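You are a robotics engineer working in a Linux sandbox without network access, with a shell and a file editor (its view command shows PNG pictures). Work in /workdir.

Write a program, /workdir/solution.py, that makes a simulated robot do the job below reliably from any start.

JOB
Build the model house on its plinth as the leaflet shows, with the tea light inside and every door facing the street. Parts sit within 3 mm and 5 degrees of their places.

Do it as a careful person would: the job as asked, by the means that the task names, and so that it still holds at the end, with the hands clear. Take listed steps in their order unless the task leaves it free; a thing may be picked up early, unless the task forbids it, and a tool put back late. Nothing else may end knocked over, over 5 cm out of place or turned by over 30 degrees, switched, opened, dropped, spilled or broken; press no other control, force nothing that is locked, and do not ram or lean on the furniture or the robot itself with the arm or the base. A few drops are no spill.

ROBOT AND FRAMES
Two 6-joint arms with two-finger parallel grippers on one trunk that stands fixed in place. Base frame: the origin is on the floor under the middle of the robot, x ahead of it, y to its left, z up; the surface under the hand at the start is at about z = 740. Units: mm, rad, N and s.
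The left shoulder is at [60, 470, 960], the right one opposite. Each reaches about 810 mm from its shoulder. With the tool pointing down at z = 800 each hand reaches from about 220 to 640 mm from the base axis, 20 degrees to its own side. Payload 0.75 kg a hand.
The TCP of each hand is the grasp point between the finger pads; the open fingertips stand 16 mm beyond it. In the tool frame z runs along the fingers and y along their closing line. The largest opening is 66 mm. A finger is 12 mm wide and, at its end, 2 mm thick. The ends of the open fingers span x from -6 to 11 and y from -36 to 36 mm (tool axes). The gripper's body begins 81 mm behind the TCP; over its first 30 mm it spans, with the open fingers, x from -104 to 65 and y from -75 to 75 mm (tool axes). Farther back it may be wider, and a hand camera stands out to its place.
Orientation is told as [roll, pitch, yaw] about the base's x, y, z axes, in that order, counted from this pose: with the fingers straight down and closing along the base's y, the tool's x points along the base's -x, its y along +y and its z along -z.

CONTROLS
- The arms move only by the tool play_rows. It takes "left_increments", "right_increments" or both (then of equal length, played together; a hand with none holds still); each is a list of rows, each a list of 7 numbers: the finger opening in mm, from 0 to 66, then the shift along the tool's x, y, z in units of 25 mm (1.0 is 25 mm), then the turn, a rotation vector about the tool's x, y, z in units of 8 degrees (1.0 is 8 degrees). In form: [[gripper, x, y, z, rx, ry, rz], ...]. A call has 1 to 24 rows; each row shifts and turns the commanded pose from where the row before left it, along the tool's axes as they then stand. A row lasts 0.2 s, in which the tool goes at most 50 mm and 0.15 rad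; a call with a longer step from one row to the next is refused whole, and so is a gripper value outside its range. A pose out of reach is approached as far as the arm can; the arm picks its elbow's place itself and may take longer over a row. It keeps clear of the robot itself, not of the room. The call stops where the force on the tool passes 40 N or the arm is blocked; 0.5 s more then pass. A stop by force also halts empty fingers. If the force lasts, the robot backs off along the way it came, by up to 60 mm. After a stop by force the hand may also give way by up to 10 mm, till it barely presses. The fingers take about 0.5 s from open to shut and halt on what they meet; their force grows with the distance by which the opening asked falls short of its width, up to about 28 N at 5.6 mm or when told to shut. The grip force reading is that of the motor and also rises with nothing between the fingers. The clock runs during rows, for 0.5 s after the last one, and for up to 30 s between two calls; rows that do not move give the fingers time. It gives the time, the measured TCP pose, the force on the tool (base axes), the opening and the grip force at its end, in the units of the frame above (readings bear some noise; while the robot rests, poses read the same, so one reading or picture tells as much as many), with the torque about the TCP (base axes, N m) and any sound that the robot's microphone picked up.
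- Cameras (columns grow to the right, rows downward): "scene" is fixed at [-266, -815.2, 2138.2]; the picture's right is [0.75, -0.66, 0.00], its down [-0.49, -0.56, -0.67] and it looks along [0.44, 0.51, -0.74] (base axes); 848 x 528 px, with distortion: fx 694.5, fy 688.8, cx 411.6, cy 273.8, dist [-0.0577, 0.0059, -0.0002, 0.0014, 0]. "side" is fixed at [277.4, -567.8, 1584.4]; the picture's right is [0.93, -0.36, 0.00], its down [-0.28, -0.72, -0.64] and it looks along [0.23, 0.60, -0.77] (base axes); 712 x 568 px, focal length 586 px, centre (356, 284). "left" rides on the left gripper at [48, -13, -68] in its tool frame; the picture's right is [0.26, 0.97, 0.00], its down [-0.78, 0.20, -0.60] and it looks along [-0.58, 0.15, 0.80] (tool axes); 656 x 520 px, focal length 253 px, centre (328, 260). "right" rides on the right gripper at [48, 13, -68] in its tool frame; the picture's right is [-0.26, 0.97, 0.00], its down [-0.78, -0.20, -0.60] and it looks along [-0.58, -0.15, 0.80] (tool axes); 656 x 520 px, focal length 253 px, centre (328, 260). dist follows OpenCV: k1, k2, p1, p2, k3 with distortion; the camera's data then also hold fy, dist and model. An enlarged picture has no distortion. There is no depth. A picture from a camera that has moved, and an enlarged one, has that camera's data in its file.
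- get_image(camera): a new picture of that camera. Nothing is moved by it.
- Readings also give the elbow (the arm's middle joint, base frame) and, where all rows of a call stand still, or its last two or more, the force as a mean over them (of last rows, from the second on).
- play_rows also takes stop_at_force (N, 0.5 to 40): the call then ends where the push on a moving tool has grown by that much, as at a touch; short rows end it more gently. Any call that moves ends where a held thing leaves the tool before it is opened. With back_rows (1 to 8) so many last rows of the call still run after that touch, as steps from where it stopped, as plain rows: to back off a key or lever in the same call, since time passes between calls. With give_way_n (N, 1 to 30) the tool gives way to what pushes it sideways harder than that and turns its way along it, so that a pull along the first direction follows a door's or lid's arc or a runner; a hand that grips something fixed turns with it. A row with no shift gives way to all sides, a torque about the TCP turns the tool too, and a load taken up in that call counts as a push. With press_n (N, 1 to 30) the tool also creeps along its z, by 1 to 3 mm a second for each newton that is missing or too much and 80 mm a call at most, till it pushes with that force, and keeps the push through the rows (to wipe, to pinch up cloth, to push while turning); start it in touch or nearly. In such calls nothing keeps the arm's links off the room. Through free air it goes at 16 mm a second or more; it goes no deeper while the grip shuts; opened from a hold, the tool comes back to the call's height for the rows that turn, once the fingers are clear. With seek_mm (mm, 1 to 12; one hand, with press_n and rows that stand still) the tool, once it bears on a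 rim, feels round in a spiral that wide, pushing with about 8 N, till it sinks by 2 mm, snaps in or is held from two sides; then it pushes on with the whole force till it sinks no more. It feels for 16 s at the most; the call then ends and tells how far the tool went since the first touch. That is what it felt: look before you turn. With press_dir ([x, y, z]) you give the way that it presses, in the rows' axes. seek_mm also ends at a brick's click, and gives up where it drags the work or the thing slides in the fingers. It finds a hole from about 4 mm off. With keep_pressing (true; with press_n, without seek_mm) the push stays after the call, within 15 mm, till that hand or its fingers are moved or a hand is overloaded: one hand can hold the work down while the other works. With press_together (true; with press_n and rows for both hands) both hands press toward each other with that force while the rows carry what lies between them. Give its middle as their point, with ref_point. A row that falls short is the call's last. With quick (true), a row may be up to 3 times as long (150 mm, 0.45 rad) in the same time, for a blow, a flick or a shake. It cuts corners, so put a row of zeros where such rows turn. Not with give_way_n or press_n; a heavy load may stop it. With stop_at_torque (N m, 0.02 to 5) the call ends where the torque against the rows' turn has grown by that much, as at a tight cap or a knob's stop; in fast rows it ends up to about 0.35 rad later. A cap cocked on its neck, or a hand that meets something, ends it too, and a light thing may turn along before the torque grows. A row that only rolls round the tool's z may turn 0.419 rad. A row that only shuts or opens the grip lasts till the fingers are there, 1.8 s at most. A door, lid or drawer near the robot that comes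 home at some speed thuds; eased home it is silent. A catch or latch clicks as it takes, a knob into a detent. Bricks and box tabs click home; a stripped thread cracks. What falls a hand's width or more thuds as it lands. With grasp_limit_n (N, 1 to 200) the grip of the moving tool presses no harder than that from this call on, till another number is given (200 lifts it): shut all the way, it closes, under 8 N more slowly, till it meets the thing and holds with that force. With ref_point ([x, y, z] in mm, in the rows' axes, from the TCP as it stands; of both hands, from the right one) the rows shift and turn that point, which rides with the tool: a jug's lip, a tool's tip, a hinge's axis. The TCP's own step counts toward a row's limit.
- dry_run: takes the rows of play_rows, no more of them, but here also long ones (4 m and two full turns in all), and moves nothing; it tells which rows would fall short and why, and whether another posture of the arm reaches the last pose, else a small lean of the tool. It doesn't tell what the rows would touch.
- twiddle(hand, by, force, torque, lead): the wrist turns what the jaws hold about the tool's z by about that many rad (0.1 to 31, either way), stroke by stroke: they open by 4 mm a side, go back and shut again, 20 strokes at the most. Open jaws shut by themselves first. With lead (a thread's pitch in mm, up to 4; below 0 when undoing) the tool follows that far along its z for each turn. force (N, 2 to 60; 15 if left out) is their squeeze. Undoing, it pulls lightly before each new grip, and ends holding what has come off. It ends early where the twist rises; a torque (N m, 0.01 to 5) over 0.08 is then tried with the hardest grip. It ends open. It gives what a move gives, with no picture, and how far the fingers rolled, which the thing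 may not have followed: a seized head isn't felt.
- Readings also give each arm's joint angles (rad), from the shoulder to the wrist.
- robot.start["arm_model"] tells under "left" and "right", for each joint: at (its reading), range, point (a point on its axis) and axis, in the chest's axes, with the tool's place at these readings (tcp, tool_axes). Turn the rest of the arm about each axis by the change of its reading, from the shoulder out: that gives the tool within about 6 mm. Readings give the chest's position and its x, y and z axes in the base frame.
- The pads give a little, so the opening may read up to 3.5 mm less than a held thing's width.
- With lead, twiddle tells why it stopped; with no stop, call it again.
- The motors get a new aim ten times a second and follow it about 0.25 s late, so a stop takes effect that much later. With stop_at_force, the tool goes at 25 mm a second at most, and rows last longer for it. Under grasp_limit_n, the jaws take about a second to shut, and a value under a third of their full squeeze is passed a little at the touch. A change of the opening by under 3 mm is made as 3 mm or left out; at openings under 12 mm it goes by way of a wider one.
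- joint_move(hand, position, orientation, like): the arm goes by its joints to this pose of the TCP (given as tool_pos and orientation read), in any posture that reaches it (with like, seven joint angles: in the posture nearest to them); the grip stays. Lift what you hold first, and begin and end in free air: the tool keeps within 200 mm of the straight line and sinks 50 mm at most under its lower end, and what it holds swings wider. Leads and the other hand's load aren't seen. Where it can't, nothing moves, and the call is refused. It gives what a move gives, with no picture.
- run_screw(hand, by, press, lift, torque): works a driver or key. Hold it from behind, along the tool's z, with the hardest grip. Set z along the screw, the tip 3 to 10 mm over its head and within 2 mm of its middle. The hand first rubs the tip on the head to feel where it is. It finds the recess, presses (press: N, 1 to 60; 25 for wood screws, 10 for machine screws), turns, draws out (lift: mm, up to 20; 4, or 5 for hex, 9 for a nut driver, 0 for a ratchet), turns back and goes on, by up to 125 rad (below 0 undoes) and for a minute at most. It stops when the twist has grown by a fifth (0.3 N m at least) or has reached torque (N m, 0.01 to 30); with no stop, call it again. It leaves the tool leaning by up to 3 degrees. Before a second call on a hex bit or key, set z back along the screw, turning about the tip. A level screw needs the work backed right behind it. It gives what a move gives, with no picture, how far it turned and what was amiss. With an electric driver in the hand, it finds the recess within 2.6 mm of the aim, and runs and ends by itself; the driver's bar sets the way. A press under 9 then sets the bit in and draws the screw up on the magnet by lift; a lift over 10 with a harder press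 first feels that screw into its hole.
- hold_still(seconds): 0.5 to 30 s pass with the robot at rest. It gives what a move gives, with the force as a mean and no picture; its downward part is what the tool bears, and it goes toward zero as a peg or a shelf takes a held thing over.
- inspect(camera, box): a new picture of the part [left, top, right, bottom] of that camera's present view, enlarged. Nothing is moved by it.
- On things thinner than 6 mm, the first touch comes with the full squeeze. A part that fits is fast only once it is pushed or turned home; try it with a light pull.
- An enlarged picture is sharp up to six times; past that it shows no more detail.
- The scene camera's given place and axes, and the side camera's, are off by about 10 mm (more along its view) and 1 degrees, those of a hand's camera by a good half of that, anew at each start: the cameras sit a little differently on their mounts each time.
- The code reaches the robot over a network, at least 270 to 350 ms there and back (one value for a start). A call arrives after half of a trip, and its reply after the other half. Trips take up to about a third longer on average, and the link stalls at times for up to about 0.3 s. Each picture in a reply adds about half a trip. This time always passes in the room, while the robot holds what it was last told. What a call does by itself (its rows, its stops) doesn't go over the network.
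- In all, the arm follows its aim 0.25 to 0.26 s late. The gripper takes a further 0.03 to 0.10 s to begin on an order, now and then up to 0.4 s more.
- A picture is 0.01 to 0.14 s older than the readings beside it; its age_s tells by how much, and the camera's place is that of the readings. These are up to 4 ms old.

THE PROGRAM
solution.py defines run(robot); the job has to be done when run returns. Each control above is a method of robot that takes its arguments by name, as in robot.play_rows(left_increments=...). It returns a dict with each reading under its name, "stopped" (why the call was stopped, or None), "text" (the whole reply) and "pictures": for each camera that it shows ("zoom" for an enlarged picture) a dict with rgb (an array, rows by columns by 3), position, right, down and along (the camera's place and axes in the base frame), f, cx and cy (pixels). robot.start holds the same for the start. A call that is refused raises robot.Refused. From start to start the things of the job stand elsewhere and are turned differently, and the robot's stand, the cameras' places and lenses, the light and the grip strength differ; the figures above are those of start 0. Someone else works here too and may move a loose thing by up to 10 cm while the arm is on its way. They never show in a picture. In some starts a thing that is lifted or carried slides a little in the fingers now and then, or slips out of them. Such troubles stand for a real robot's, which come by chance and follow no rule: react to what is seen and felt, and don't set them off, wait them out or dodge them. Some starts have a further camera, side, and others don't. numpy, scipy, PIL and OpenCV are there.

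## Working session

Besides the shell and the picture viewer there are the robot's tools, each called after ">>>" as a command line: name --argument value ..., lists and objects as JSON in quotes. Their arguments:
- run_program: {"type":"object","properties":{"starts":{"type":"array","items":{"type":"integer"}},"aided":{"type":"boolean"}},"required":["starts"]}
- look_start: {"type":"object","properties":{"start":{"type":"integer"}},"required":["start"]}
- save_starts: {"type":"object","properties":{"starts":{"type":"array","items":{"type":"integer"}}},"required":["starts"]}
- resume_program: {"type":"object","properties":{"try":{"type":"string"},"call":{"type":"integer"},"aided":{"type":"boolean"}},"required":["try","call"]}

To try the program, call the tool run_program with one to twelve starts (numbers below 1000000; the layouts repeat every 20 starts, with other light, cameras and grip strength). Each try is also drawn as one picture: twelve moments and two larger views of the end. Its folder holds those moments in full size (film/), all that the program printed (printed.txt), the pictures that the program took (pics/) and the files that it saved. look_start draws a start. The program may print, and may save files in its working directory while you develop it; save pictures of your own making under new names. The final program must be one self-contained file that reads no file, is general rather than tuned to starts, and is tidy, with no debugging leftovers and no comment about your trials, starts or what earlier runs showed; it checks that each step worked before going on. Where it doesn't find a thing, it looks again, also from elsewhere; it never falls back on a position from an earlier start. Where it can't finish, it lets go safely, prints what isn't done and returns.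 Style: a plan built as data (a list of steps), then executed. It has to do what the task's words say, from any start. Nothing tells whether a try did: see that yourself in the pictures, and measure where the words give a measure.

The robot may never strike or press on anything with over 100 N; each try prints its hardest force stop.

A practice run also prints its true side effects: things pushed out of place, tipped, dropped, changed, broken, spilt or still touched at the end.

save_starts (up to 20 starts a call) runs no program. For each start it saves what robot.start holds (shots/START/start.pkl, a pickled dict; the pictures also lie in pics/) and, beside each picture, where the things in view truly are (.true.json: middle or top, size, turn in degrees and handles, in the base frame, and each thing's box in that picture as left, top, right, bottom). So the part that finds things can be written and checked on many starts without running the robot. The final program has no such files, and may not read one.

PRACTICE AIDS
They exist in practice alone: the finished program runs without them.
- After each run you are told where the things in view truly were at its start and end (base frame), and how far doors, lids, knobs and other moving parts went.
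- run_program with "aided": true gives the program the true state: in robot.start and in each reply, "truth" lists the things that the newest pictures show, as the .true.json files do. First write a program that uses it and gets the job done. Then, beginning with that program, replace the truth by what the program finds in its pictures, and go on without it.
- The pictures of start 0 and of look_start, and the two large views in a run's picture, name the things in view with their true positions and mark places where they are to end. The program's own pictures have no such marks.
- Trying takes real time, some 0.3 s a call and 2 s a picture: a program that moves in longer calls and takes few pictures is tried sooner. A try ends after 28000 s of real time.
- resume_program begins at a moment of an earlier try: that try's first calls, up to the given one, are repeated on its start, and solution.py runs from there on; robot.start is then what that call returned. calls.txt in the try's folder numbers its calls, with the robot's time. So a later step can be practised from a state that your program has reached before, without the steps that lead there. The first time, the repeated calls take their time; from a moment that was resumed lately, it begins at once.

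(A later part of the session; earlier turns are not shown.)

View /workdir/pics/m3.png

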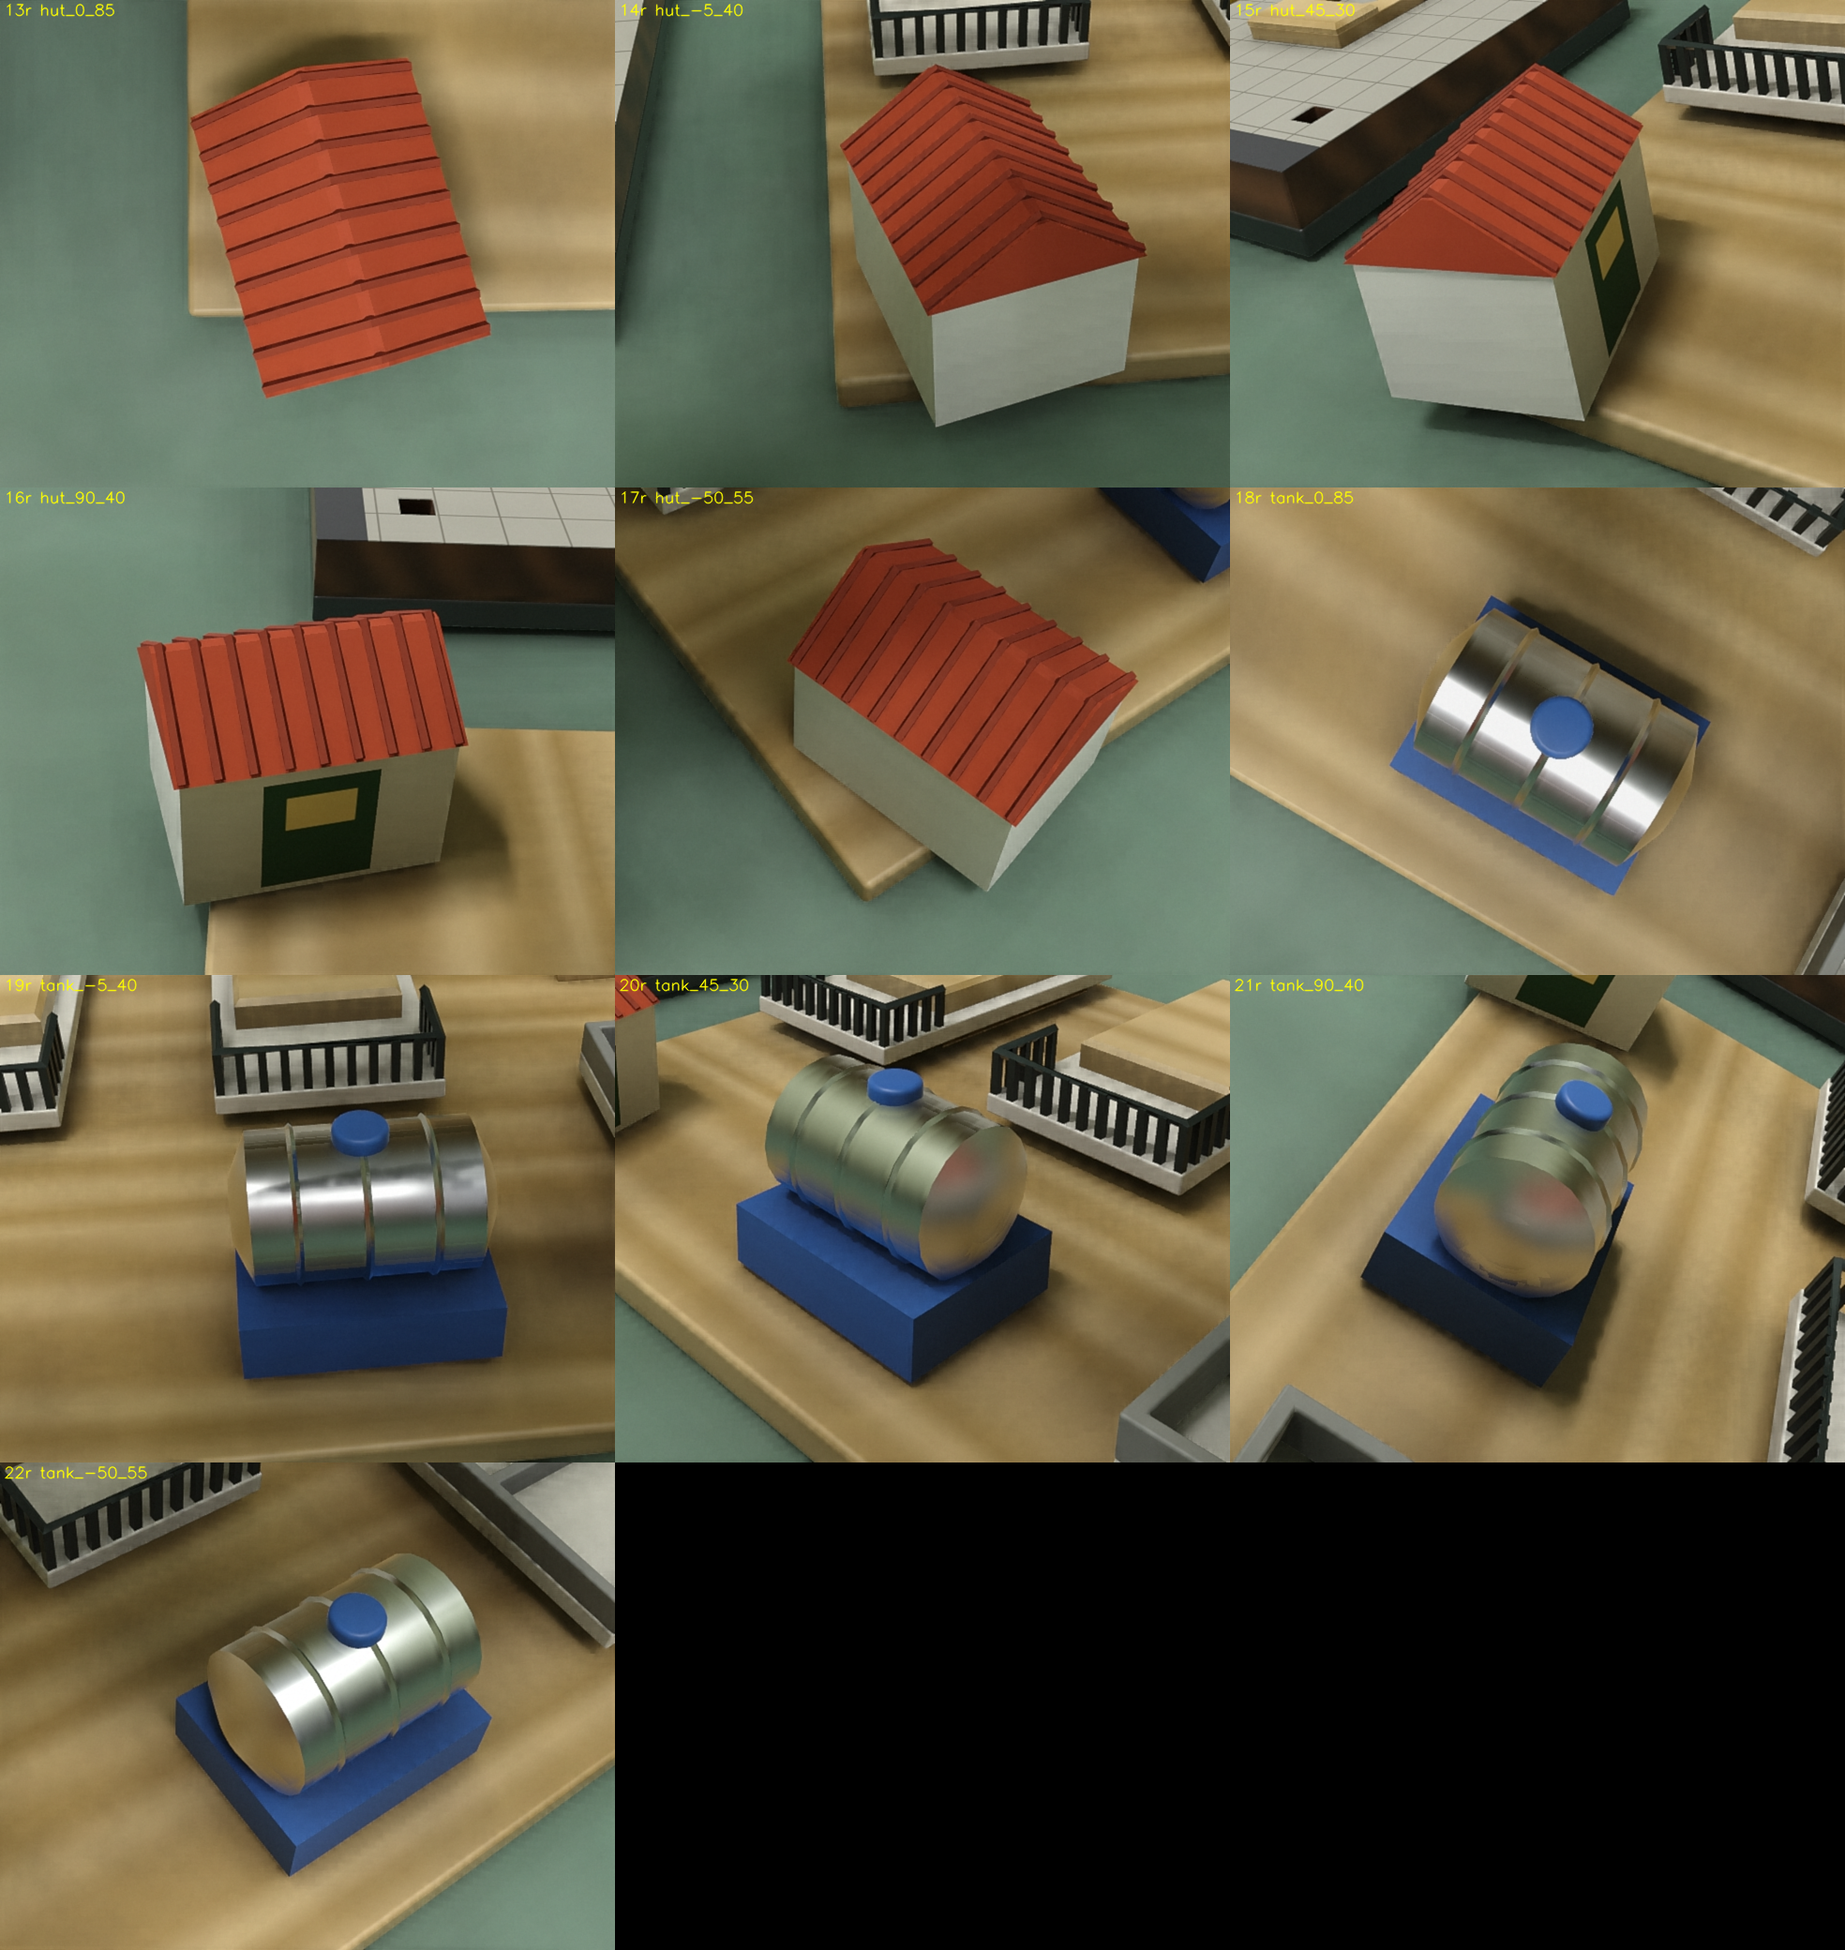

